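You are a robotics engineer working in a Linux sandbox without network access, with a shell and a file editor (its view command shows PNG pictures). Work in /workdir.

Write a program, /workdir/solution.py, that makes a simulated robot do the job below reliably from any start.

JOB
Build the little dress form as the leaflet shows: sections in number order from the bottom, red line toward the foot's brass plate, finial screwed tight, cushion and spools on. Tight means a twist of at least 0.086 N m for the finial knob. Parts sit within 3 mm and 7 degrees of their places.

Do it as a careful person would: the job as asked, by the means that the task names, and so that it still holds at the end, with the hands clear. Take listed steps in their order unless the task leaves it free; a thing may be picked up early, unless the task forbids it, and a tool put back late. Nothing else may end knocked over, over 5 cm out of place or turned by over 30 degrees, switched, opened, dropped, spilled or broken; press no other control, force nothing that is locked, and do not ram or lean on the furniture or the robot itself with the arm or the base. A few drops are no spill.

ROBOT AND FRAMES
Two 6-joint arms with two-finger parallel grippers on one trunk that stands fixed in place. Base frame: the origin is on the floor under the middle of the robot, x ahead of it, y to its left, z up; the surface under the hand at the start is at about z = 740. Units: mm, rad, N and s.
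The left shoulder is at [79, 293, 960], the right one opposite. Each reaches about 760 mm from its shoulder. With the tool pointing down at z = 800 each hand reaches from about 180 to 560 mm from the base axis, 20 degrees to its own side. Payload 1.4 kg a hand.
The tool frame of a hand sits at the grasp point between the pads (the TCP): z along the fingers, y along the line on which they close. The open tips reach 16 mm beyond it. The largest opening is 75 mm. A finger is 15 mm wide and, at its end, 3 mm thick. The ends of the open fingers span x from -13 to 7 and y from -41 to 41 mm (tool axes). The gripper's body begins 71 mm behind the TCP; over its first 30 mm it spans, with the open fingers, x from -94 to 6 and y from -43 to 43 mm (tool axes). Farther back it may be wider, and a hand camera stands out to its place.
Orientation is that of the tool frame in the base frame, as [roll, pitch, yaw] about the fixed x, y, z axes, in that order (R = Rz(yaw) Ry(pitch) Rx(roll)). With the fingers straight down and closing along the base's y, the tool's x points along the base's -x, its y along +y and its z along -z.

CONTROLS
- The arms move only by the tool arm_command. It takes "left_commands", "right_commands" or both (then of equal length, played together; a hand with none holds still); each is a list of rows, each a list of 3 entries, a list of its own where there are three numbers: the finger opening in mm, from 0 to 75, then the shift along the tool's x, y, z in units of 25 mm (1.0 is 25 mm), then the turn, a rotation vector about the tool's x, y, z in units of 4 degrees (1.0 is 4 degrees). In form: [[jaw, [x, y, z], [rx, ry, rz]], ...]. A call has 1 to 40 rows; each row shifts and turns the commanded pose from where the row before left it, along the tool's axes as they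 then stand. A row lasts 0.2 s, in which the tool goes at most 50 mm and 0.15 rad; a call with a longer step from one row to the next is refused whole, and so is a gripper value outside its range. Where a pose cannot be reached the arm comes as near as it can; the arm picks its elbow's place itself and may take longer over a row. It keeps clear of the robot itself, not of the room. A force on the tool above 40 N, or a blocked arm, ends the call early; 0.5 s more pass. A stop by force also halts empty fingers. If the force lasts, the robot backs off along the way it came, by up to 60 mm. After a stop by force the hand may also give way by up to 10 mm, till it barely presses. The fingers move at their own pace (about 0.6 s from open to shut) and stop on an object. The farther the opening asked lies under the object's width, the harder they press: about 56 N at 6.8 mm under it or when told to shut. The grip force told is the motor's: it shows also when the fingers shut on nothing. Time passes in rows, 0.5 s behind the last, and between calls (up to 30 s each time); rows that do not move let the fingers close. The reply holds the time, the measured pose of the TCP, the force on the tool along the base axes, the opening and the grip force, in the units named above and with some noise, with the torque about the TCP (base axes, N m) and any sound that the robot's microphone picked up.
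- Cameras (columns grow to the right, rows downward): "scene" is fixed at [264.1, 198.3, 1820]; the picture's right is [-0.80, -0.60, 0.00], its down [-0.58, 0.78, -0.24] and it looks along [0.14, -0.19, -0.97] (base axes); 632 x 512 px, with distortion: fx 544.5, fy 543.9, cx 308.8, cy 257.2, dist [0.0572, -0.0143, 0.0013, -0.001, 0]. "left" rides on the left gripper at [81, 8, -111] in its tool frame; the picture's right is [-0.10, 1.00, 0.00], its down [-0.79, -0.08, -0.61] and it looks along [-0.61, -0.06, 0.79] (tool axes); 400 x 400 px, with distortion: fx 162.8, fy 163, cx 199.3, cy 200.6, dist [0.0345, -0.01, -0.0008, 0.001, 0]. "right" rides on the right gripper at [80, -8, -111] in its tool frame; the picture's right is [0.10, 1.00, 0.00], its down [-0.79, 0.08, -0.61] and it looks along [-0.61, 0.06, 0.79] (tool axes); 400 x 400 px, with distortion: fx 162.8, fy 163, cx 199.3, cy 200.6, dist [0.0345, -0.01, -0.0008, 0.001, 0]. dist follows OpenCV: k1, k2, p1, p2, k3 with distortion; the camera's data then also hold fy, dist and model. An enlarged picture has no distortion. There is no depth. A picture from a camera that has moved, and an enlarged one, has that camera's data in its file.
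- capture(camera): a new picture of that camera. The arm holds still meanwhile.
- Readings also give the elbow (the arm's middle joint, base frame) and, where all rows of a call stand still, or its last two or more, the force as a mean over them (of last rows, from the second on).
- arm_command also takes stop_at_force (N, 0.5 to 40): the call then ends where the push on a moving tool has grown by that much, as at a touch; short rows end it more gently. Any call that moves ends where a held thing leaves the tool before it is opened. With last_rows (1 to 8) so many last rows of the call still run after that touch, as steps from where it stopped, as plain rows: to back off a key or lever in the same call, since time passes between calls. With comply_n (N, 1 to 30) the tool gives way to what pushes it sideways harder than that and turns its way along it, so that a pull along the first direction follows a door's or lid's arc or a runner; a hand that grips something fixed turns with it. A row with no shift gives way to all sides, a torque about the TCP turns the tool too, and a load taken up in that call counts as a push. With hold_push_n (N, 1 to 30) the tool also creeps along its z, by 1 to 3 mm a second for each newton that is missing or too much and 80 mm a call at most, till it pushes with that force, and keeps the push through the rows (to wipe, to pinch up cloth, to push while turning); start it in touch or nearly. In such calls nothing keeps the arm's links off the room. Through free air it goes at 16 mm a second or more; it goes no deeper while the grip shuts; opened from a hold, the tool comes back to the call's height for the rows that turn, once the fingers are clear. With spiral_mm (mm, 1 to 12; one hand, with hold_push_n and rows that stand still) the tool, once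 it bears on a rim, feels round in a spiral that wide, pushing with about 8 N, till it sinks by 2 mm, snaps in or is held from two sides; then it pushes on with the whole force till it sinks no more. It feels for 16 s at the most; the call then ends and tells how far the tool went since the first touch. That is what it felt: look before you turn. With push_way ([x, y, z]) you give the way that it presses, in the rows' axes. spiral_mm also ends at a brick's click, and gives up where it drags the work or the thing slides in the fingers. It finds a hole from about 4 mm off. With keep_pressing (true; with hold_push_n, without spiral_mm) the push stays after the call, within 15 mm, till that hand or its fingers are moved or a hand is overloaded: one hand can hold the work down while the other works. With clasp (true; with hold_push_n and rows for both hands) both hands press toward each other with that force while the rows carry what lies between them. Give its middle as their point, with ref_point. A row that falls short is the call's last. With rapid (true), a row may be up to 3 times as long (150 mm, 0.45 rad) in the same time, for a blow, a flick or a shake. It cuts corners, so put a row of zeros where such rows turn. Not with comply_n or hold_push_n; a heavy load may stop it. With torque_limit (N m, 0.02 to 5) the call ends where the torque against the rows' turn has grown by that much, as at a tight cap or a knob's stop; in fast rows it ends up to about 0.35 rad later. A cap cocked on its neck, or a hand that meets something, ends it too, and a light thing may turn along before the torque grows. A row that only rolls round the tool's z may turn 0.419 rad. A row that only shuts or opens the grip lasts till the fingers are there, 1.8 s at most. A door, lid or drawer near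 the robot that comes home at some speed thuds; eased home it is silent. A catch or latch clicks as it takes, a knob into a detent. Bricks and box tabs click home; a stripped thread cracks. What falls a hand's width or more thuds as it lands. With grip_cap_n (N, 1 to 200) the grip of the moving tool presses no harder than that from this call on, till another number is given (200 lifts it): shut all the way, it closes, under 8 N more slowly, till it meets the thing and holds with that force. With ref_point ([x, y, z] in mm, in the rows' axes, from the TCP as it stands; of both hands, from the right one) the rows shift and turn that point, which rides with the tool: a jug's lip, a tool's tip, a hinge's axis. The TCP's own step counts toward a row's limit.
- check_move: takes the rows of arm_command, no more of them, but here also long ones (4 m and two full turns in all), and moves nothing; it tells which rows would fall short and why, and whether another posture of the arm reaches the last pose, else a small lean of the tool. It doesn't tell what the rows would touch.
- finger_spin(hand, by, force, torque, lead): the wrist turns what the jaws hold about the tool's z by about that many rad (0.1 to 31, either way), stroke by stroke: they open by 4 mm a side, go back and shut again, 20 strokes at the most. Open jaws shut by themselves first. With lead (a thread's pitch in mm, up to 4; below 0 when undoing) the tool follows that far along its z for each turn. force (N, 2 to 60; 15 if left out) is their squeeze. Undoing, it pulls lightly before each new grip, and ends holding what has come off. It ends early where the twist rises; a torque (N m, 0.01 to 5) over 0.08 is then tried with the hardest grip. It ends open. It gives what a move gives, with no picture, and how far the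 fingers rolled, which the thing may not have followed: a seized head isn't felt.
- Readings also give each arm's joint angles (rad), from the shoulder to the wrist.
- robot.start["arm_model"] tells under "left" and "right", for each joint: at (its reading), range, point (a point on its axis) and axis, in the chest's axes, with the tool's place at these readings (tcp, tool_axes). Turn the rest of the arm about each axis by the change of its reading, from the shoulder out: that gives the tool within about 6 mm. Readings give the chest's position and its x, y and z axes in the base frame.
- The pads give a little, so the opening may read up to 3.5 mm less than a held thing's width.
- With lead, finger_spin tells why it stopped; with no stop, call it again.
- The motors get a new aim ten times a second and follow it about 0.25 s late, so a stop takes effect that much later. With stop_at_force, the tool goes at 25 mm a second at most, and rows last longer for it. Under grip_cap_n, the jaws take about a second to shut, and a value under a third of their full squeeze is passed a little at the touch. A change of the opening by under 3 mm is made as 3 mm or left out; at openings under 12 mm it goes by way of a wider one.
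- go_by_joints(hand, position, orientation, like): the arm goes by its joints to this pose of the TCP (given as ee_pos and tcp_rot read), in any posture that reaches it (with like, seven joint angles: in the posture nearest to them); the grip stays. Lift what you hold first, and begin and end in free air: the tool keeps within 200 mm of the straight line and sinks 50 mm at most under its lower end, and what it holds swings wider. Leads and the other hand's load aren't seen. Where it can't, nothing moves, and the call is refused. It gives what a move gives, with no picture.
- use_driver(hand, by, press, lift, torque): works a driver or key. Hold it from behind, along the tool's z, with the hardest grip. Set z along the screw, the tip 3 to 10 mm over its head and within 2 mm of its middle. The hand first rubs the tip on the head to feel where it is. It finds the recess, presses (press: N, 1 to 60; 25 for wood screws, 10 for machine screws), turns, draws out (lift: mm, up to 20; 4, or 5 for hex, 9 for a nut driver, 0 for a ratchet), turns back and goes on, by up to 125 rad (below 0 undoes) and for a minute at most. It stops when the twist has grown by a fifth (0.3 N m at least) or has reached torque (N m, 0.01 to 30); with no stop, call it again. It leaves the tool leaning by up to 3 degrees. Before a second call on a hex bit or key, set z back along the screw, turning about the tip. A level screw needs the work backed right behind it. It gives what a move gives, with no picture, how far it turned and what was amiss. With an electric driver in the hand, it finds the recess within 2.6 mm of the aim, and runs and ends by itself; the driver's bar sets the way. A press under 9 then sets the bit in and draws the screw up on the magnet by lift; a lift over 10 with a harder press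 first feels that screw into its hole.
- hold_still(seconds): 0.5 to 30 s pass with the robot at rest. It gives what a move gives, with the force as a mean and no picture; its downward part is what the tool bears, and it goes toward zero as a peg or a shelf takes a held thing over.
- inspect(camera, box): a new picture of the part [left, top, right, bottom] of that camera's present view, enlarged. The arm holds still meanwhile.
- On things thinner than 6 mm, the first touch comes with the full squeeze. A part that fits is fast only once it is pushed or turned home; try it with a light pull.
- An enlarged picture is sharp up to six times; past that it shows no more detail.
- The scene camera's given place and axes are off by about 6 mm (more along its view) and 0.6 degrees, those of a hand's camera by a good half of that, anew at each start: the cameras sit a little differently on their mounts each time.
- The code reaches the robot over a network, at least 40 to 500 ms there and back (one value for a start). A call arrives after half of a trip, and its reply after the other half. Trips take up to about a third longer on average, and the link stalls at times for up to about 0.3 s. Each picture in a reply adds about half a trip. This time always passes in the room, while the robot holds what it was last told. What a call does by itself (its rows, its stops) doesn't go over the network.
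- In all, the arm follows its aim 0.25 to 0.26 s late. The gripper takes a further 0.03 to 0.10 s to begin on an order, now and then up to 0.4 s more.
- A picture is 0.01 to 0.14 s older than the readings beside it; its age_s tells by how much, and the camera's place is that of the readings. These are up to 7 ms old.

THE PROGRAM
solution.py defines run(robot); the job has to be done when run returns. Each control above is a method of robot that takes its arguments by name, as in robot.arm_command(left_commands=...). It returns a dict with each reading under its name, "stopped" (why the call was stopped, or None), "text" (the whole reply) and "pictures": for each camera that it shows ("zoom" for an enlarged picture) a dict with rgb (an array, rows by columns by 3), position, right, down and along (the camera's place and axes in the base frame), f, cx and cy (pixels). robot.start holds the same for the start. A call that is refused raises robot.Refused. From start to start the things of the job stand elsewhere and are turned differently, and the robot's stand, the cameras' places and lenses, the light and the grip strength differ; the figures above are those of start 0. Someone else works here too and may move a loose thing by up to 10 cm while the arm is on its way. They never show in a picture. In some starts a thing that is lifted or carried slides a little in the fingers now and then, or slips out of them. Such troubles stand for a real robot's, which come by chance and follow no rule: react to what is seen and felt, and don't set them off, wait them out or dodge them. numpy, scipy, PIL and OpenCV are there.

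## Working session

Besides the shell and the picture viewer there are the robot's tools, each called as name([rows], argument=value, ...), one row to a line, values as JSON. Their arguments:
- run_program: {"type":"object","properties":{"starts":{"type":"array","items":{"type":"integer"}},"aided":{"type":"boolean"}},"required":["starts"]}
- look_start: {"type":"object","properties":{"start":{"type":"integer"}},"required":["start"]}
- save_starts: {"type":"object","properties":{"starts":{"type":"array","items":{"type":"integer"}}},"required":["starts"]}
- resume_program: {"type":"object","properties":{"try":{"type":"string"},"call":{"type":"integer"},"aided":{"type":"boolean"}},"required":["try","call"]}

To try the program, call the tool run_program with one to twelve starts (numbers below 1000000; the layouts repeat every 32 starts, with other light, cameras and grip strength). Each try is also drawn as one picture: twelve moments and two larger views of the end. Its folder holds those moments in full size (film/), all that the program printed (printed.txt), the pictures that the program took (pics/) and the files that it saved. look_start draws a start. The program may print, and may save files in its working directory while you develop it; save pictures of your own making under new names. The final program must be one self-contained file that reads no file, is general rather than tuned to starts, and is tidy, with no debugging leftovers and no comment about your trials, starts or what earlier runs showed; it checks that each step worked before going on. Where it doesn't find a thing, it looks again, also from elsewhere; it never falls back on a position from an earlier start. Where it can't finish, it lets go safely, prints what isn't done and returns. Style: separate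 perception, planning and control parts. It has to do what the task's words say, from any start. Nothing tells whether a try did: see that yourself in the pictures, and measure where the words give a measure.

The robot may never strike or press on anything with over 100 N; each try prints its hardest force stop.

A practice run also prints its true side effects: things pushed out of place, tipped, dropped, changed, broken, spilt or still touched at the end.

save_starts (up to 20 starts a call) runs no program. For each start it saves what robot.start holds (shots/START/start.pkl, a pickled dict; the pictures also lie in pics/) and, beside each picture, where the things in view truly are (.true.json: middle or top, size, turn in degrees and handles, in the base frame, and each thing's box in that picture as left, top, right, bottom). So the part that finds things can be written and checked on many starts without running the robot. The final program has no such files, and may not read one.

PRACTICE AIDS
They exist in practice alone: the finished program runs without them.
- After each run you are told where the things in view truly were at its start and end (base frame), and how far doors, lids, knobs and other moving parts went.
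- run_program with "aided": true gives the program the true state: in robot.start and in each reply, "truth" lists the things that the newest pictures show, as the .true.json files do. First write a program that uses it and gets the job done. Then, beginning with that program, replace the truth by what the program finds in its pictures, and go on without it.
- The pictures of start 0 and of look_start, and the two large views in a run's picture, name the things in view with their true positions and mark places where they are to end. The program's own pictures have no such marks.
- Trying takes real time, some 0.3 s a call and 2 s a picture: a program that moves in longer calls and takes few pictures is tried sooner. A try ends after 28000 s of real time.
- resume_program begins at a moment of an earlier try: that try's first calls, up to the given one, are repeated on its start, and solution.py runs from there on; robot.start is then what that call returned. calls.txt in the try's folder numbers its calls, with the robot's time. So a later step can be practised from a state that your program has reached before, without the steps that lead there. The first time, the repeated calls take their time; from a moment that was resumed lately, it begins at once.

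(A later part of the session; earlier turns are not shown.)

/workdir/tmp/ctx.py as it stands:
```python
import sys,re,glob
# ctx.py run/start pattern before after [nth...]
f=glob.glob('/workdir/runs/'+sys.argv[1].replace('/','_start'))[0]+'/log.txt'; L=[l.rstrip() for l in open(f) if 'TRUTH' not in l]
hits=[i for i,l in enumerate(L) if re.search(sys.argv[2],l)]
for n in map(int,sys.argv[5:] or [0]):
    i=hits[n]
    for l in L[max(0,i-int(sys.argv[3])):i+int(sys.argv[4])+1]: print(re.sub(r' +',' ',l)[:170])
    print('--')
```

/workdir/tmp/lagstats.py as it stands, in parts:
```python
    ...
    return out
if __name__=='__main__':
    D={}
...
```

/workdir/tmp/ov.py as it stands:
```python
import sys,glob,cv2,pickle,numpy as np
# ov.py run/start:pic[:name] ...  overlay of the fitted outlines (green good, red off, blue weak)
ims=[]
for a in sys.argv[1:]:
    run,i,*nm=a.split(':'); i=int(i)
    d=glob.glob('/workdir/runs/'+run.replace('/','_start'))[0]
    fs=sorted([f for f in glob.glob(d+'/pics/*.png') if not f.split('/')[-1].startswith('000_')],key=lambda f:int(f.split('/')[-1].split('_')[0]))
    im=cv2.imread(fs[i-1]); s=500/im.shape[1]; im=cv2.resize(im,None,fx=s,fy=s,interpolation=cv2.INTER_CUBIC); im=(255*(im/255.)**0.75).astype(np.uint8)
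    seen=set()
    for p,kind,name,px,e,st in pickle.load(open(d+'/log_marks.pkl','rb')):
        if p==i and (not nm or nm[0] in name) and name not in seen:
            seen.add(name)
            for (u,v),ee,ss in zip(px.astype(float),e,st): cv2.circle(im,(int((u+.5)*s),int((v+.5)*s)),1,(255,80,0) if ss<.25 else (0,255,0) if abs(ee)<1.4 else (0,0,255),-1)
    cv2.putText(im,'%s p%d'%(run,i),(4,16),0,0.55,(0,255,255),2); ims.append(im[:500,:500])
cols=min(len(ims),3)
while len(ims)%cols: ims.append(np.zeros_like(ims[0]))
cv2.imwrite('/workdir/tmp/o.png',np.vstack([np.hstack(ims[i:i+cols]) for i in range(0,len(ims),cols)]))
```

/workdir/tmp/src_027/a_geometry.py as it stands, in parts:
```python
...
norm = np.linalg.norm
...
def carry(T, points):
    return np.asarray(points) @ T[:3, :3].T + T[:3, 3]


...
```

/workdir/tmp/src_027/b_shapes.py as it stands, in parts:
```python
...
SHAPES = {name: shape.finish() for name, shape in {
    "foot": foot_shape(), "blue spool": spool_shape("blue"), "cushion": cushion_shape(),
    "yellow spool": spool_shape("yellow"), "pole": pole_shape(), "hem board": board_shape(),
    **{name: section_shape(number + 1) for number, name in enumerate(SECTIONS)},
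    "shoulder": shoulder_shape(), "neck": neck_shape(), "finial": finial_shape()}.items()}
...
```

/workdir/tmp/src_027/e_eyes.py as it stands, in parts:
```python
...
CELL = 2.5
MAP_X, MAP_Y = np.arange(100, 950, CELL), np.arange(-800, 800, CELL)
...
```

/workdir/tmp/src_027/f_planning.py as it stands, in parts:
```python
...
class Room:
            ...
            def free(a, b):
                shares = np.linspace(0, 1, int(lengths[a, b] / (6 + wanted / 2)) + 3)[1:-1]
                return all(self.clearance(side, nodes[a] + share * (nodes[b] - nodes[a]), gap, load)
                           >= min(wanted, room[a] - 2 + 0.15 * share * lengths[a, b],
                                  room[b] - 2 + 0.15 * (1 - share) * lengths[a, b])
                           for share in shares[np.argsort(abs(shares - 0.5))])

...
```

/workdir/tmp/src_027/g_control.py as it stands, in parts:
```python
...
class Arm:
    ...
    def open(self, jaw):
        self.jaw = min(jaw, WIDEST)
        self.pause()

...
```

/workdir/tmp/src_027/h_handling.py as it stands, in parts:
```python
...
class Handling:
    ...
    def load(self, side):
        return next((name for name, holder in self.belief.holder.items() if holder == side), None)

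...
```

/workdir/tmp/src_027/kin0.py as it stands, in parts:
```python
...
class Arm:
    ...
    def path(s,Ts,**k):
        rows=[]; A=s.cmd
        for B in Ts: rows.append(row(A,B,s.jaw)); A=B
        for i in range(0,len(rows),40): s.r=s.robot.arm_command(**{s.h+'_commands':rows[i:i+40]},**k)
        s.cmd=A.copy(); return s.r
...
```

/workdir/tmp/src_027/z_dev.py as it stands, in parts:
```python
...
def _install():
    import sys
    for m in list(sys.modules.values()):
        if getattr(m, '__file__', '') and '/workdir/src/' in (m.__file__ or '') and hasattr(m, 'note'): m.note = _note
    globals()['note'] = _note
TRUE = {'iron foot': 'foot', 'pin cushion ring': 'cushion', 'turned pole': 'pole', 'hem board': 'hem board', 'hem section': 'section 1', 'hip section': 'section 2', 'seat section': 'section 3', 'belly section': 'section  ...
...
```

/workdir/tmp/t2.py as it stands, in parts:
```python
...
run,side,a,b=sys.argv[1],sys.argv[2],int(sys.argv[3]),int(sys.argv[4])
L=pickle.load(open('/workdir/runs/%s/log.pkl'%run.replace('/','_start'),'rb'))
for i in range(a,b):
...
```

```bash
cd /workdir && cat > tmp/t5.py <<'E'
import sys,pickle; sys.path.insert(0,'/workdir/src')
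from z_dev import *
run,key=sys.argv[1],sys.argv[2]
L=pickle.load(open('/workdir/runs/%s/log.pkl'%run.replace('/','_start'),'rb'))
last={}
for i,(n,k,rr) in enumerate(L):
    for t in rr.get('truth') or []:
        if key in t['name']:
            c=np.array(t['centre']); 
            if t['name'] not in last or norm(c-last[t['name']][0])>1.5: print(i,'last seen',last.get(t['name'],(0,None))[1],t['name'],t['centre'],t['size'],t['yaw'],t['tilt'])
            last[t['name']]=(c,i)
E
python3 tmp/t5.py 027/44 pearl; cat runs/027_start44/printed.txt | tail; ls runs/027_start44 | grep -v ck_
```

```text
104 last seen None pearl [388.0, 497.0, 750.0] [18.0, 18.0, 20.0] -90.0 0
111 last seen 110 pearl [463.0, 505.0, 750.0] [18.0, 18.0, 20.0] -90.0 0
111 last seen 111 pearl [388.0, 497.0, 750.0] [18.0, 18.0, 20.0] -90.0 0
112 last seen 111 pearl [463.0, 505.0, 750.0] [18.0, 18.0, 20.0] -90.0 0
112 last seen 112 pearl [388.0, 497.0, 750.0] [18.0, 18.0, 20.0] -90.0 0
113 last seen 112 pearl [463.0, 505.0, 750.0] [18.0, 18.0, 20.0] -90.0 0
113 last seen 113 pearl [388.0, 497.0, 750.0] [18.0, 18.0, 20.0] -90.0 0
114 last seen 113 pearl [463.0, 505.0, 750.0] [18.0, 18.0, 20.0] -90.0 0
114 last seen 114 pearl [388.0, 497.0, 750.0] [18.0, 18.0, 20.0] -90.0 0
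115 last seen 114 pearl [463.0, 505.0, 750.0] [18.0, 18.0, 20.0] -90.0 0
115 last seen 115 pearl [538.0, 489.0, 750.0] [18.0, 18.0, 20.0] -90.0 0
116 last seen 115 pearl [463.0, 505.0, 750.0] [18.0, 18.0, 20.0] -90.0 0
116 last seen 116 pearl [388.0, 497.0, 750.0] [18.0, 18.0, 20.0] -90.0 0
117 last seen 116 pearl [463.0, 505.0, 750.0] [18.0, 18.0, 20.0] -90.0 0
117 last seen 117 pearl [388.0, 497.0, 750.0] [18.0, 18.0, 20.0] -90.0 0
118 last seen 117 pearl [463.0, 505.0, 750.0] [18.0, 18.0, 20.0] -90.0 0
118 last seen 118 pearl [388.0, 497.0, 750.0] [18.0, 18.0, 20.0] -90.0 0
119 last seen 118 pearl [463.0, 505.0, 750.0] [18.0, 18.0, 20.0] -90.0 0
119 last seen 119 pearl [538.0, 489.0, 750.0] [18.0, 18.0, 20.0] -90.0 0
132 last seen 119 pearl [388.0, 497.0, 750.0] [18.0, 18.0, 20.0] -90.0 0
174 last seen 140 pearl [538.0, 489.0, 750.0] [18.0, 18.0, 20.0] -90.0 0
174 last seen 174 pearl [463.0, 505.0, 750.0] [18.0, 18.0, 20.0] -90.0 0
175 last seen 174 pearl [538.0, 489.0, 750.0] [18.0, 18.0, 20.0] -90.0 0
175 last seen 175 pearl [463.0, 505.0, 750.0] [18.0, 18.0, 20.0] -90.0 0
176 last seen 175 pearl [538.0, 489.0, 750.0] [18.0, 18.0, 20.0] -90.0 0
176 last seen 176 pearl [463.0, 505.0, 750.0] [18.0, 18.0, 20.0] -90.0 0
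177 last seen 176 pearl [538.0, 489.0, 750.0] [18.0, 18.0, 20.0] -90.0 0
177 last seen 177 pearl [463.0, 505.0, 750.0] [18.0, 18.0, 20.0] -90.0 0
178 last seen 177 pearl [538.0, 489.0, 750.0] [18.0, 18.0, 20.0] -90.0 0
178 last seen 178 pearl [463.0, 505.0, 750.0] [18.0, 18.0, 20.0] -90.0 0
179 last seen 178 pearl [538.0, 489.0, 750.0] [18.0, 18.0, 20.0] -90.0 0
179 last seen 179 pearl [463.0, 505.0, 750.0] [18.0, 18.0, 20.0] -90.0 0
180 last seen 179 pearl [538.0, 489.0, 750.0] [18.0, 18.0, 20.0] -90.0 0
180 last seen 180 pearl [463.0, 505.0, 750.0] [18.0, 18.0, 20.0] -90.0 0
181 last seen 180 pearl [538.0, 489.0, 750.0] [18.0, 18.0, 20.0] -90.0 0
181 last seen 181 pearl [463.0, 505.0, 750.0] [18.0, 18.0, 20.0] -90.0 0
182 last seen 181 pearl [538.0, 489.0, 750.0] [18.0, 18.0, 20.0] -90.0 0
182 last seen 182 pearl [463.0, 505.0, 750.0] [18.0, 18.0, 20.0] -90.0 0
183 last seen 182 pearl [538.0, 489.0, 750.0] [18.0, 18.0, 20.0] -90.0 0
183 last seen 183 pearl [463.0, 505.0, 750.0] [18.0, 18.0, 20.0] -90.0 0
184 last seen 183 pearl [538.0, 489.0, 750.0] [18.0, 18.0, 20.0] -90.0 0
184 last seen 184 pearl [463.0, 505.0, 750.0] [18.0, 18.0, 20.0] -90.0 0
185 last seen 184 pearl [538.0, 489.0, 750.0] [18.0, 18.0, 20.0] -90.0 0
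185 last seen 185 pearl [463.0, 505.0, 750.0] [18.0, 18.0, 20.0] -90.0 0
186 last seen 185 pearl [538.0, 489.0, 750.0] [18.0, 18.0, 20.0] -90.0 0
186 last seen 186 pearl [463.0, 505.0, 750.0] [18.0, 18.0, 20.0] -90.0 0
187 last seen 186 pearl [538.0, 489.0, 750.0] [18.0, 18.0, 20.0] -90.0 0
187 last seen 187 pearl [463.0, 505.0, 750.0] [18.0, 18.0, 20.0] -90.0 0
188 last seen 187 pearl [538.0, 489.0, 750.0] [18.0, 18.0, 20.0] -90.0 0
188 last seen 188 pearl [463.0, 505.0, 750.0] [18.0, 18.0, 20.0] -90.0 0
189 last seen 188 pearl [538.0, 489.0, 750.0] [18.0, 18.0, 20.0] -90.0 0
189 last seen 189 pearl [463.0, 505.0, 750.0] [18.0, 18.0, 20.0] -90.0 0
190 last seen 189 pearl [388.0, 497.0, 750.0] [18.0, 18.0, 20.0] -90.0 0
190 last seen 190 pearl [463.0, 505.0, 750.0] [18.0, 18.0, 20.0] -90.0 0
191 last seen 190 pearl [388.0, 497.0, 750.0] [18.0, 18.0, 20.0] -90.0 0
191 last seen 191 pearl [463.0, 505.0, 750.0] [18.0, 18.0, 20.0] -90.0 0
192 last seen 191 pearl [388.0, 497.0, 750.0] [18.0, 18.0, 20.0] -90.0 0
304 last seen 304 pearl [464.0, 509.0, 750.0] [18.0, 18.0, 20.0] -89.0 0
305 last seen 304 pearl [388.0, 497.0, 750.0] [18.0, 18.0, 20.0] -90.0 0
305 last seen 305 pearl [464.0, 509.0, 750.0] [18.0, 18.0, 20.0] -89.0 0
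306 last seen 305 pearl [388.0, 497.0, 750.0] [18.0, 18.0, 20.0] -90.0 0
306 last seen 306 pearl [464.0, 509.0, 750.0] [18.0, 18.0, 20.0] -89.0 0
307 last seen 306 pearl [388.0, 497.0, 750.0] [18.0, 18.0, 20.0] -90.0 0
307 last seen 307 pearl [464.0, 509.0, 750.0] [18.0, 18.0, 20.0] -89.0 0
308 last seen 307 pearl [388.0, 497.0, 750.0] [18.0, 18.0, 20.0] -90.0 0
308 last seen 308 pearl [464.0, 509.0, 750.0] [18.0, 18.0, 20.0] -89.0 0
309 last seen 308 pearl [388.0, 497.0, 750.0] [18.0, 18.0, 20.0] -90.0 0
309 last seen 309 pearl [464.0, 509.0, 750.0] [18.0, 18.0, 20.0] -89.0 0
310 last seen 309 pearl [388.0, 497.0, 750.0] [18.0, 18.0, 20.0] -90.0 0
310 last seen 310 pearl [464.0, 509.0, 750.0] [18.0, 18.0, 20.0] -89.0 0
311 last seen 310 pearl [388.0, 497.0, 750.0] [18.0, 18.0, 20.0] -90.0 0
311 last seen 311 pearl [464.0, 509.0, 750.0] [18.0, 18.0, 20.0] -89.0 0
312 last seen 311 pearl [388.0, 497.0, 750.0] [18.0, 18.0, 20.0] -90.0 0
312 last seen 312 pearl [464.0, 509.0, 750.0] [18.0, 18.0, 20.0] -89.0 0
313 last seen 312 pearl [388.0, 497.0, 750.0] [18.0, 18.0, 20.0] -90.0 0
329 last seen 328 pearl [538.0, 489.0, 750.0] [18.0, 18.0, 20.0] -90.0 0
331 last seen 331 pearl [464.0, 509.0, 750.0] [18.0, 18.0, 20.0] -89.0 0
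332 last seen 331 pearl [538.0, 489.0, 750.0] [18.0, 18.0, 20.0] -90.0 0
332 last seen 332 pearl [464.0, 509.0, 750.0] [18.0, 18.0, 20.0] -89.0 0
333 last seen 332 pearl [538.0, 489.0, 750.0] [18.0, 18.0, 20.0] -90.0 0
333 last seen 333 pearl [464.0, 509.0, 750.0] [18.0, 18.0, 20.0] -89.0 0
334 last seen 333 pearl [538.0, 489.0, 750.0] [18.0, 18.0, 20.0] -90.0 0
334 last seen 334 pearl [464.0, 509.0, 750.0] [18.0, 18.0, 20.0] -89.0 0
335 last seen 334 pearl [538.0, 489.0, 750.0] [18.0, 18.0, 20.0] -90.0 0
335 last seen 335 pearl [464.0, 509.0, 750.0] [18.0, 18.0, 20.0] -89.0 0
336 last seen 335 pearl [538.0, 489.0, 750.0] [18.0, 18.0, 20.0] -90.0 0
336 last seen 336 pearl [464.0, 509.0, 750.0] [18.0, 18.0, 20.0] -89.0 0
337 last seen 336 pearl [538.0, 489.0, 750.0] [18.0, 18.0, 20.0] -90.0 0
337 last seen 337 pearl [464.0, 509.0, 750.0] [18.0, 18.0, 20.0] -89.0 0
338 last seen 337 pearl [538.0, 489.0, 750.0] [18.0, 18.0, 20.0] -90.0 0
338 last seen 338 pearl [464.0, 509.0, 750.0] [18.0, 18.0, 20.0] -89.0 0
339 last seen 338 pearl [538.0, 489.0, 750.0] [18.0, 18.0, 20.0] -90.0 0
339 last seen 339 pearl [464.0, 509.0, 750.0] [18.0, 18.0, 20.0] -89.0 0
355 last seen 339 pearl [388.0, 497.0, 750.0] [18.0, 18.0, 20.0] -90.0 0
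359 last seen 359 pearl [464.0, 509.0, 750.0] [18.0, 18.0, 20.0] -89.0 0
360 last seen 359 pearl [388.0, 497.0, 750.0] [18.0, 18.0, 20.0] -90.0 0
360 last seen 360 pearl [464.0, 509.0, 750.0] [18.0, 18.0, 20.0] -89.0 0
361 last seen 360 pearl [388.0, 497.0, 750.0] [18.0, 18.0, 20.0] -90.0 0
361 last seen 361 pearl [464.0, 509.0, 750.0] [18.0, 18.0, 20.0] -89.0 0
362 last seen 361 pearl [388.0, 497.0, 750.0] [18.0, 18.0, 20.0] -90.0 0
362 last seen 362 pearl [464.0, 509.0, 750.0] [18.0, 18.0, 20.0] -89.0 0
363 last seen 362 pearl [388.0, 497.0, 750.0] [18.0, 18.0, 20.0] -90.0 0
363 last seen 363 pearl [464.0, 509.0, 750.0] [18.0, 18.0, 20.0] -89.0 0
364 last seen 363 pearl [388.0, 497.0, 750.0] [18.0, 18.0, 20.0] -90.0 0
364 last seen 364 pearl [464.0, 509.0, 750.0] [18.0, 18.0, 20.0] -89.0 0
365 last seen 364 pearl [388.0, 497.0, 750.0] [18.0, 18.0, 20.0] -90.0 0
365 last seen 365 pearl [464.0, 509.0, 750.0] [18.0, 18.0, 20.0] -89.0 0
366 last seen 365 pearl [388.0, 497.0, 750.0] [18.0, 18.0, 20.0] -90.0 0
366 last seen 366 pearl [464.0, 509.0, 750.0] [18.0, 18.0, 20.0] -89.0 0
367 last seen 366 pearl [388.0, 497.0, 750.0] [18.0, 18.0, 20.0] -90.0 0
367 last seen 367 pearl [464.0, 509.0, 750.0] [18.0, 18.0, 20.0] -89.0 0
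368 last seen 367 pearl [388.0, 497.0, 750.0] [18.0, 18.0, 20.0] -90.0 0
368 last seen 368 pearl [464.0, 509.0, 750.0] [18.0, 18.0, 20.0] -89.0 0
369 last seen 368 pearl [388.0, 497.0, 750.0] [18.0, 18.0, 20.0] -90.0 0
372 last seen 372 pearl [464.0, 509.0, 750.0] [18.0, 18.0, 20.0] -89.0 0
373 last seen 372 pearl [388.0, 497.0, 750.0] [18.0, 18.0, 20.0] -90.0 0
373 last seen 373 pearl [464.0, 509.0, 750.0] [18.0, 18.0, 20.0] -89.0 0
374 last seen 373 pearl [388.0, 497.0, 750.0] [18.0, 18.0, 20.0] -90.0 0
374 last seen 374 pearl [464.0, 509.0, 750.0] [18.0, 18.0, 20.0] -89.0 0
375 last seen 374 pearl [388.0, 497.0, 750.0] [18.0, 18.0, 20.0] -90.0 0
375 last seen 375 pearl [464.0, 509.0, 750.0] [18.0, 18.0, 20.0] -89.0 0
376 last seen 375 pearl [388.0, 497.0, 750.0] [18.0, 18.0, 20.0] -90.0 0
376 last seen 376 pearl [464.0, 509.0, 750.0] [18.0, 18.0, 20.0] -89.0 0
377 last seen 376 pearl [388.0, 497.0, 750.0] [18.0, 18.0, 20.0] -90.0 0
377 last seen 377 pearl [464.0, 509.0, 750.0] [18.0, 18.0, 20.0] -89.0 0
378 last seen 377 pearl [388.0, 497.0, 750.0] [18.0, 18.0, 20.0] -90.0 0
378 last seen 378 pearl [464.0, 509.0, 750.0] [18.0, 18.0, 20.0] -89.0 0
379 last seen 378 pearl [388.0, 497.0, 750.0] [18.0, 18.0, 20.0] -90.0 0
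379 last seen 379 pearl [464.0, 509.0, 750.0] [18.0, 18.0, 20.0] -89.0 0
380 last seen 379 pearl [388.0, 497.0, 750.0] [18.0, 18.0, 20.0] -90.0 0
380 last seen 380 pearl [464.0, 509.0, 750.0] [18.0, 18.0, 20.0] -89.0 0
381 last seen 380 pearl [388.0, 497.0, 750.0] [18.0, 18.0, 20.0] -90.0 0
381 last seen 381 pearl [464.0, 509.0, 750.0] [18.0, 18.0, 20.0] -89.0 0
382 last seen 381 pearl [388.0, 497.0, 750.0] [18.0, 18.0, 20.0] -90.0 0
382 last seen 382 pearl [464.0, 509.0, 750.0] [18.0, 18.0, 20.0] -89.0 0
383 last seen 382 pearl [388.0, 497.0, 750.0] [18.0, 18.0, 20.0] -90.0 0
383 last seen 383 pearl [464.0, 509.0, 750.0] [18.0, 18.0, 20.0] -89.0 0
384 last seen 383 pearl [388.0, 497.0, 750.0] [18.0, 18.0, 20.0] -90.0 0
384 last seen 384 pearl [464.0, 509.0, 750.0] [18.0, 18.0, 20.0] -89.0 0
385 last seen 384 pearl [388.0, 497.0, 750.0] [18.0, 18.0, 20.0] -90.0 0
385 last seen 385 pearl [464.0, 509.0, 750.0] [18.0, 18.0, 20.0] -89.0 0
386 last seen 385 pearl [388.0, 497.0, 750.0] [18.0, 18.0, 20.0] -90.0 0
386 last seen 386 pearl [464.0, 509.0, 750.0] [18.0, 18.0, 20.0] -89.0 0
387 last seen 386 pearl [388.0, 497.0, 750.0] [18.0, 18.0, 20.0] -90.0 0
387 last seen 387 pearl [464.0, 509.0, 750.0] [18.0, 18.0, 20.0] -89.0 0
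388 last seen 387 pearl [388.0, 497.0, 750.0] [18.0, 18.0, 20.0] -90.0 0
388 last seen 388 pearl [464.0, 509.0, 750.0] [18.0, 18.0, 20.0] -89.0 0
389 last seen 388 pearl [388.0, 497.0, 750.0] [18.0, 18.0, 20.0] -90.0 0
389 last seen 389 pearl [464.0, 509.0, 750.0] [18.0, 18.0, 20.0] -89.0 0
390 last seen 389 pearl [388.0, 497.0, 750.0] [18.0, 18.0, 20.0] -90.0 0
390 last seen 390 pearl [464.0, 509.0, 750.0] [18.0, 18.0, 20.0] -89.0 0
391 last seen 390 pearl [388.0, 497.0, 750.0] [18.0, 18.0, 20.0] -90.0 0
391 last seen 391 pearl [464.0, 509.0, 750.0] [18.0, 18.0, 20.0] -89.0 0
392 last seen 391 pearl [388.0, 497.0, 750.0] [18.0, 18.0, 20.0] -90.0 0
392 last seen 392 pearl [464.0, 509.0, 750.0] [18.0, 18.0, 20.0] -89.0 0
393 last seen 392 pearl [388.0, 497.0, 750.0] [18.0, 18.0, 20.0] -90.0 0
393 last seen 393 pearl [464.0, 509.0, 750.0] [18.0, 18.0, 20.0] -89.0 0
394 last seen 393 pearl [388.0, 497.0, 750.0] [18.0, 18.0, 20.0] -90.0 0
394 last seen 394 pearl [464.0, 509.0, 750.0] [18.0, 18.0, 20.0] -89.0 0
395 last seen 394 pearl [388.0, 497.0, 750.0] [18.0, 18.0, 20.0] -90.0 0
395 last seen 395 pearl [464.0, 509.0, 750.0] [18.0, 18.0, 20.0] -89.0 0
396 last seen 395 pearl [388.0, 497.0, 750.0] [18.0, 18.0, 20.0] -90.0 0
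396 last seen 396 pearl [464.0, 509.0, 750.0] [18.0, 18.0, 20.0] -89.0 0
397 last seen 396 pearl [388.0, 497.0, 750.0] [18.0, 18.0, 20.0] -90.0 0
397 last seen 397 pearl [464.0, 509.0, 750.0] [18.0, 18.0, 20.0] -89.0 0
398 last seen 397 pearl [388.0, 497.0, 750.0] [18.0, 18.0, 20.0] -90.0 0
398 last seen 398 pearl [464.0, 509.0, 750.0] [18.0, 18.0, 20.0] -89.0 0
399 last seen 398 pearl [388.0, 497.0, 750.0] [18.0, 18.0, 20.0] -90.0 0
399 last seen 399 pearl [464.0, 509.0, 750.0] [18.0, 18.0, 20.0] -89.0 0
400 last seen 399 pearl [388.0, 497.0, 750.0] [18.0, 18.0, 20.0] -90.0 0
400 last seen 400 pearl [464.0, 509.0, 750.0] [18.0, 18.0, 20.0] -89.0 0
401 last seen 400 pearl [388.0, 497.0, 750.0] [18.0, 18.0, 20.0] -90.0 0
401 last seen 401 pearl [464.0, 509.0, 750.0] [18.0, 18.0, 20.0] -89.0 0
402 last seen 401 pearl [388.0, 497.0, 750.0] [18.0, 18.0, 20.0] -90.0 0
402 last seen 402 pearl [464.0, 509.0, 750.0] [18.0, 18.0, 20.0] -89.0 0
403 last seen 402 pearl [388.0, 497.0, 750.0] [18.0, 18.0, 20.0] -90.0 0
403 last seen 403 pearl [464.0, 509.0, 750.0] [18.0, 18.0, 20.0] -89.0 0
404 last seen 403 pearl [388.0, 497.0, 750.0] [18.0, 18.0, 20.0] -90.0 0
404 last seen 404 pearl [464.0, 509.0, 750.0] [18.0, 18.0, 20.0] -89.0 0
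405 last seen 404 pearl [388.0, 497.0, 750.0] [18.0, 18.0, 20.0] -90.0 0
405 last seen 405 pearl [464.0, 509.0, 750.0] [18.0, 18.0, 20.0] -89.0 0
406 last seen 405 pearl [388.0, 497.0, 750.0] [18.0, 18.0, 20.0] -90.0 0
406 last seen 406 pearl [464.0, 509.0, 750.0] [18.0, 18.0, 20.0] -89.0 0
407 last seen 406 pearl [388.0, 497.0, 750.0] [18.0, 18.0, 20.0] -90.0 0
407 last seen 407 pearl [464.0, 509.0, 750.0] [18.0, 18.0, 20.0] -89.0 0
408 last seen 407 pearl [388.0, 497.0, 750.0] [18.0, 18.0, 20.0] -90.0 0
408 last seen 408 pearl [464.0, 509.0, 750.0] [18.0, 18.0, 20.0] -89.0 0
409 last seen 408 pearl [388.0, 497.0, 750.0] [18.0, 18.0, 20.0] -90.0 0
409 last seen 409 pearl [464.0, 509.0, 750.0] [18.0, 18.0, 20.0] -89.0 0
410 last seen 409 pearl [538.0, 489.0, 750.0] [18.0, 18.0, 20.0] -90.0 0
415 last seen 414 pearl [388.0, 497.0, 750.0] [18.0, 18.0, 20.0] -90.0 0
417 last seen 416 pearl [538.0, 489.0, 750.0] [18.0, 18.0, 20.0] -90.0 0
434 last seen 419 pearl [388.0, 497.0, 750.0] [18.0, 18.0, 20.0] -90.0 0
434 last seen 434 pearl [464.0, 509.0, 750.0] [18.0, 18.0, 20.0] -89.0 0
435 last seen 434 pearl [388.0, 497.0, 750.0] [18.0, 18.0, 20.0] -90.0 0
435 last seen 435 pearl [464.0, 509.0, 750.0] [18.0, 18.0, 20.0] -89.0 0
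436 last seen 435 pearl [388.0, 497.0, 750.0] [18.0, 18.0, 20.0] -90.0 0
436 last seen 436 pearl [464.0, 509.0, 750.0] [18.0, 18.0, 20.0] -89.0 0
437 last seen 436 pearl [388.0, 497.0, 750.0] [18.0, 18.0, 20.0] -90.0 0
437 last seen 437 pearl [464.0, 509.0, 750.0] [18.0, 18.0, 20.0] -89.0 0
438 last seen 437 pearl [388.0, 497.0, 750.0] [18.0, 18.0, 20.0] -90.0 0
438 last seen 438 pearl [464.0, 509.0, 750.0] [18.0, 18.0, 20.0] -89.0 0
439 last seen 438 pearl [388.0, 497.0, 750.0] [18.0, 18.0, 20.0] -90.0 0
439 last seen 439 pearl [464.0, 509.0, 750.0] [18.0, 18.0, 20.0] -89.0 0
440 last seen 439 pearl [388.0, 497.0, 750.0] [18.0, 18.0, 20.0] -90.0 0
440 last seen 440 pearl [464.0, 509.0, 750.0] [18.0, 18.0, 20.0] -89.0 0
441 last seen 440 pearl [388.0, 497.0, 750.0] [18.0, 18.0, 20.0] -90.0 0
441 last seen 441 pearl [464.0, 509.0, 750.0] [18.0, 18.0, 20.0] -89.0 0
442 last seen 441 pearl [388.0, 497.0, 750.0] [18.0, 18.0, 20.0] -90.0 0
442 last seen 442 pearl [464.0, 509.0, 750.0] [18.0, 18.0, 20.0] -89.0 0
443 last seen 442 pearl [388.0, 497.0, 750.0] [18.0, 18.0, 20.0] -90.0 0
443 last seen 443 pearl [464.0, 509.0, 750.0] [18.0, 18.0, 20.0] -89.0 0
444 last seen 443 pearl [388.0, 497.0, 750.0] [18.0, 18.0, 20.0] -90.0 0
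444 last seen 444 pearl [464.0, 509.0, 750.0] [18.0, 18.0, 20.0] -89.0 0
445 last seen 444 pearl [388.0, 497.0, 750.0] [18.0, 18.0, 20.0] -90.0 0
445 last seen 445 pearl [464.0, 509.0, 750.0] [18.0, 18.0, 20.0] -89.0 0
446 last seen 445 pearl [388.0, 497.0, 750.0] [18.0, 18.0, 20.0] -90.0 0
446 last seen 446 pearl [464.0, 509.0, 750.0] [18.0, 18.0, 20.0] -89.0 0
447 last seen 446 pearl [388.0, 497.0, 750.0] [18.0, 18.0, 20.0] -90.0 0
447 last seen 447 pearl [464.0, 509.0, 750.0] [18.0, 18.0, 20.0] -89.0 0
448 last seen 447 pearl [388.0, 497.0, 750.0] [18.0, 18.0, 20.0] -90.0 0
449 last seen 449 pearl [464.0, 509.0, 750.0] [18.0, 18.0, 20.0] -89.0 0
450 last seen 449 pearl [388.0, 497.0, 750.0] [18.0, 18.0, 20.0] -90.0 0
450 last seen 450 pearl [464.0, 509.0, 750.0] [18.0, 18.0, 20.0] -89.0 0
451 last seen 450 pearl [388.0, 497.0, 750.0] [18.0, 18.0, 20.0] -90.0 0
451 last seen 451 pearl [464.0, 509.0, 750.0] [18.0, 18.0, 20.0] -89.0 0
452 last seen 451 pearl [388.0, 497.0, 750.0] [18.0, 18.0, 20.0] -90.0 0
452 last seen 452 pearl [464.0, 509.0, 750.0] [18.0, 18.0, 20.0] -89.0 0
453 last seen 452 pearl [388.0, 497.0, 750.0] [18.0, 18.0, 20.0] -90.0 0
453 last seen 453 pearl [464.0, 509.0, 750.0] [18.0, 18.0, 20.0] -89.0 0
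454 last seen 453 pearl [388.0, 497.0, 750.0] [18.0, 18.0, 20.0] -90.0 0
454 last seen 454 pearl [464.0, 509.0, 750.0] [18.0, 18.0, 20.0] -89.0 0
455 last seen 454 pearl [388.0, 497.0, 750.0] [18.0, 18.0, 20.0] -90.0 0
455 last seen 455 pearl [464.0, 509.0, 750.0] [18.0, 18.0, 20.0] -89.0 0
456 last seen 455 pearl [388.0, 497.0, 750.0] [18.0, 18.0, 20.0] -90.0 0
456 last seen 456 pearl [464.0, 509.0, 750.0] [18.0, 18.0, 20.0] -89.0 0
457 last seen 456 pearl [388.0, 497.0, 750.0] [18.0, 18.0, 20.0] -90.0 0
457 last seen 457 pearl [464.0, 509.0, 750.0] [18.0, 18.0, 20.0] -89.0 0
458 last seen 457 pearl [388.0, 497.0, 750.0] [18.0, 18.0, 20.0] -90.0 0
458 last seen 458 pearl [464.0, 509.0, 750.0] [18.0, 18.0, 20.0] -89.0 0
459 last seen 458 pearl [388.0, 497.0, 750.0] [18.0, 18.0, 20.0] -90.0 0
459 last seen 459 pearl [464.0, 509.0, 750.0] [18.0, 18.0, 20.0] -89.0 0
460 last seen 459 pearl [388.0, 497.0, 750.0] [18.0, 18.0, 20.0] -90.0 0
460 last seen 460 pearl [464.0, 509.0, 750.0] [18.0, 18.0, 20.0] -89.0 0
461 last seen 460 pearl [388.0, 497.0, 750.0] [18.0, 18.0, 20.0] -90.0 0
461 last seen 461 pearl [464.0, 509.0, 750.0] [18.0, 18.0, 20.0] -89.0 0
462 last seen 461 pearl [388.0, 497.0, 750.0] [18.0, 18.0, 20.0] -90.0 0
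462 last seen 462 pearl [464.0, 509.0, 750.0] [18.0, 18.0, 20.0] -89.0 0
463 last seen 463 pearl [388.0, 497.0, 750.0] [18.0, 18.0, 20.0] -90.0 0
464 last seen 463 pearl [464.0, 509.0, 750.0] [18.0, 18.0, 20.0] -89.0 0
464 last seen 464 pearl [388.0, 497.0, 750.0] [18.0, 18.0, 20.0] -90.0 0
465 last seen 464 pearl [464.0, 509.0, 750.0] [18.0, 18.0, 20.0] -89.0 0
465 last seen 465 pearl [388.0, 497.0, 750.0] [18.0, 18.0, 20.0] -90.0 0
466 last seen 465 pearl [464.0, 509.0, 750.0] [18.0, 18.0, 20.0] -89.0 0
466 last seen 466 pearl [388.0, 497.0, 750.0] [18.0, 18.0, 20.0] -90.0 0
467 last seen 466 pearl [464.0, 509.0, 750.0] [18.0, 18.0, 20.0] -89.0 0
467 last seen 467 pearl [388.0, 497.0, 750.0] [18.0, 18.0, 20.0] -90.0 0
468 last seen 467 pearl [450.0, 514.0, 750.0] [18.0, 18.0, 20.0] -4.0 0
468 last seen 468 pearl [388.0, 497.0, 750.0] [18.0, 18.0, 20.0] -90.0 0
469 last seen 468 pearl [450.0, 514.0, 750.0] [18.0, 18.0, 20.0] -4.0 0
469 last seen 469 pearl [388.0, 497.0, 750.0] [18.0, 18.0, 20.0] -90.0 0
470 last seen 469 pearl [450.0, 514.0, 750.0] [18.0, 18.0, 20.0] -4.0 0
470 last seen 470 pearl [388.0, 497.0, 750.0] [18.0, 18.0, 20.0] -90.0 0
471 last seen 470 pearl [449.0, 513.0, 750.0] [18.0, 18.0, 20.0] -4.0 0
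471 last seen 471 pearl [388.0, 497.0, 750.0] [18.0, 18.0, 20.0] -90.0 0
472 last seen 471 pearl [449.0, 513.0, 750.0] [18.0, 18.0, 20.0] -4.0 0
472 last seen 472 pearl [388.0, 497.0, 750.0] [18.0, 18.0, 20.0] -90.0 0
473 last seen 472 pearl [449.0, 513.0, 750.0] [18.0, 18.0, 20.0] -4.0 0
473 last seen 473 pearl [388.0, 497.0, 750.0] [18.0, 18.0, 20.0] -90.0 0
525 last seen 525 pearl [449.0, 513.0, 750.0] [18.0, 18.0, 20.0] -4.0 0
526 last seen 525 pearl [388.0, 497.0, 750.0] [18.0, 18.0, 20.0] -90.0 0
526 last seen 526 pearl [449.0, 513.0, 750.0] [18.0, 18.0, 20.0] -4.0 0
527 last seen 526 pearl [388.0, 497.0, 750.0] [18.0, 18.0, 20.0] -90.0 0
527 last seen 527 pearl [449.0, 513.0, 750.0] [18.0, 18.0, 20.0] -4.0 0
528 last seen 527 pearl [388.0, 497.0, 750.0] [18.0, 18.0, 20.0] -90.0 0
528 last seen 528 pearl [449.0, 513.0, 750.0] [18.0, 18.0, 20.0] -4.0 0
529 last seen 528 pearl [388.0, 497.0, 750.0] [18.0, 18.0, 20.0] -90.0 0
529 last seen 529 pearl [449.0, 513.0, 750.0] [18.0, 18.0, 20.0] -4.0 0
530 last seen 529 pearl [388.0, 497.0, 750.0] [18.0, 18.0, 20.0] -90.0 0
530 last seen 530 pearl [449.0, 513.0, 750.0] [18.0, 18.0, 20.0] -4.0 0
531 last seen 530 pearl [388.0, 497.0, 750.0] [18.0, 18.0, 20.0] -90.0 0
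531 last seen 531 pearl [449.0, 513.0, 750.0] [18.0, 18.0, 20.0] -4.0 0
532 last seen 531 pearl [388.0, 497.0, 750.0] [18.0, 18.0, 20.0] -90.0 0
532 last seen 532 pearl [449.0, 513.0, 750.0] [18.0, 18.0, 20.0] -4.0 0
546 last seen 532 pearl [388.0, 497.0, 750.0] [18.0, 18.0, 20.0] -90.0 0
The dress form is built and its finial is tight.
calls.txt
film
film.png
log.pkl
log.txt
log_marks.pkl
pics
printed.txt
solution.py
```

```bash
cd /workdir && python3 tmp/ctx.py 027/45 SETBACK 14 4 1; python3 tmp/ctx.py 027/45 SETBACK 6 2 2
```

```text
[c774 p302 t1457] measure finial q=0.58 n=103 px=0.26 True 1.37 chi=3
[c774 p302 t1457] measure shoulder q=0.83 n=154 px=0.28 True 3.72 chi=0
[c774 p302 t1457] twist 15.38 height 2.96 [-0.5 0.1 -0.8] 0.05
[c774 p302 t1457] knob [0.4 1.1 2. ]
[c778 p303 t1468] measure finial q=0.30 n=49 px=0.25 False 1.82 chi=0
[c778 p303 t1468] measure finial q=0.32 n=54 px=0.25 False 2.60 chi=0
[c778 p303 t1468] measure finial q=0.34 n=56 px=0.25 False 6.13 chi=0
[c778 p303 t1468] measure finial q=0.53 n=69 px=0.25 True 13.86 chi=4
[c778 p303 t1468] measure shoulder q=0.66 n=155 px=0.27 True 3.93 chi=11
[c778 p303 t1468] twist 15.98 height 3.25 [-1.2 -2.6 0.4] 0.04
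[c781 p304 t1474] measure finial q=0.21 n=35 px=0.26 False 1.95 chi=11
[c781 p304 t1474] measure finial q=0.20 n=34 px=0.26 False 2.69 chi=11
[c781 p304 t1474] measure finial q=0.25 n=45 px=0.26 False 6.18 chi=11
[c781 p304 t1474] measure finial q=0.26 n=47 px=0.26 False 13.88 chi=11
[c781 p304 t1474] SETBACK the finial doesn't show where it should
[c784 p305 t1477] ===== fasten finial
[c787 p306 t1482] measure finial q=0.20 n=31 px=0.29 False 2.24 chi=11
[c787 p306 t1482] measure finial q=0.21 n=33 px=0.29 False 2.91 chi=11
[c787 p306 t1482] measure finial q=0.29 n=46 px=0.29 False 6.27 chi=11
--
[c787 p306 t1482] measure shoulder q=0.79 n=157 px=0.30 True 3.95 chi=7
[c787 p306 t1482] twist 14.61 height 2.71 [1. 1.5 2.7] 0.03
[c790 p307 t1487] measure finial q=0.16 n=23 px=0.27 False 2.05 chi=7
[c790 p307 t1487] measure finial q=0.21 n=31 px=0.27 False 2.82 chi=7
[c790 p307 t1487] measure finial q=0.25 n=38 px=0.27 False 6.46 chi=7
[c790 p307 t1487] measure finial q=0.27 n=36 px=0.27 False 14.50 chi=7
[c790 p307 t1487] SETBACK the finial doesn't show where it should
[c793 p308 t1490] ===== fasten finial
[c796 p309 t1495] measure finial q=0.56 n=72 px=0.30 True 2.34 chi=3
--
```

```bash
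cd /workdir && cat > tmp/map.py <<'E'
import sys; sys.path.insert(0,'/workdir/tmp')
from replay import *
def draw(job,L=None):
    from z_dev import MAP_X,MAP_Y,CELL,carry,SHAPES,TRUE
    P=job.planner
    im=np.zeros((*P.free.shape,3),np.uint8); im[...,1]=np.clip(P.free*8,0,130)
    for p in P.fixtures:
        i,j=int((p[0]-MAP_X[0])/CELL),int((p[1]-MAP_Y[0])/CELL)
        if 0<=i<im.shape[0] and 0<=j<im.shape[1]: im[i,j,2]=max(im[i,j,2],min(255,130+(p[2]-740)))
    for n,T in job.belief.poses.items():
        if n not in job.belief.holder:
            for p in carry(T,SHAPES[n].skin): im[int((p[0]-MAP_X[0])/CELL),int((p[1]-MAP_Y[0])/CELL)]=255
    im=cv2.resize(im[::-1,::-1],None,fx=2,fy=2,interpolation=cv2.INTER_NEAREST); seen={}
    for n,k,rr in (L or [])[:130]:
        for t in rr.get('truth') or []:
            if t['name'] not in TRUE and 'spool' not in t['name']: seen.setdefault((t['name'],round(t['centre'][0]/20),round(t['centre'][1]/20)),t)
    for t in seen.values():
        c=t['centre']; b=cv2.boxPoints(((c[0],c[1]),tuple(t['size'][:2]),t['yaw'])); b=np.column_stack([(MAP_Y[-1]-b[:,1]),(MAP_X[-1]-b[:,0])])*2/CELL
        cv2.polylines(im,[b.astype(np.int32)],True,(255,200,0),1); cv2.putText(im,'%s %d'%(t['name'][:12],t['size'][2]),tuple(b.min(0).astype(int)),0,0.4,(0,255,255),1)
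    return im
if __name__=='__main__':
    job,r,Z=load(sys.argv[1],int(sys.argv[2]),'/workdir/src',0,True)
    cv2.imwrite('/workdir/tmp/o2.png',draw(job,r.robot.L))
E
python3 tmp/map.py 027/44 460; python3 tmp/ov.py 027/45:302:fini 027/45:303:fini 027/45:304:fini 027/45:306:fini 027/45:307:fini 027/45:298:fini; grep -nE "=====" runs/027_start44/log.txt | sed -n 1,22p | cut -c1-80
```

```text
140:[c100 p54 t122] ===== stage section 2 
156:[c119 p61 t162] ===== stage section 7 
175:[c140 p68 t206] ===== place_foot foot 
202:[c167 p76 t251] ===== find shoulder 
241:[c193 p92 t278] ===== make_handy shoulder 
243:[c193 p92 t278] ===== make_handy section 7 
245:[c193 p92 t278] ===== make_handy section 3 
247:[c193 p92 t278] ===== make_handy hem board 
249:[c193 p92 t278] ===== make_handy section 6 
251:[c193 p92 t278] ===== make_handy section 1 
253:[c193 p92 t278] ===== make_handy section 2 
255:[c193 p92 t278] ===== make_handy yellow spool 
257:[c193 p92 t278] ===== make_handy pole 
259:[c193 p92 t278] ===== make_handy section 5 
278:[c215 p99 t324] ===== make_handy section 5 
280:[c215 p99 t324] ===== make_handy neck 
282:[c215 p99 t324] ===== make_handy blue spool 
284:[c215 p99 t324] ===== make_handy cushion 
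286:[c215 p99 t324] ===== make_handy finial 
288:[c215 p99 t324] ===== make_handy section 4 
303:[c237 p106 t372] ===== make_handy section 4 
305:[c237 p106 t372] ===== add blue spool 
```

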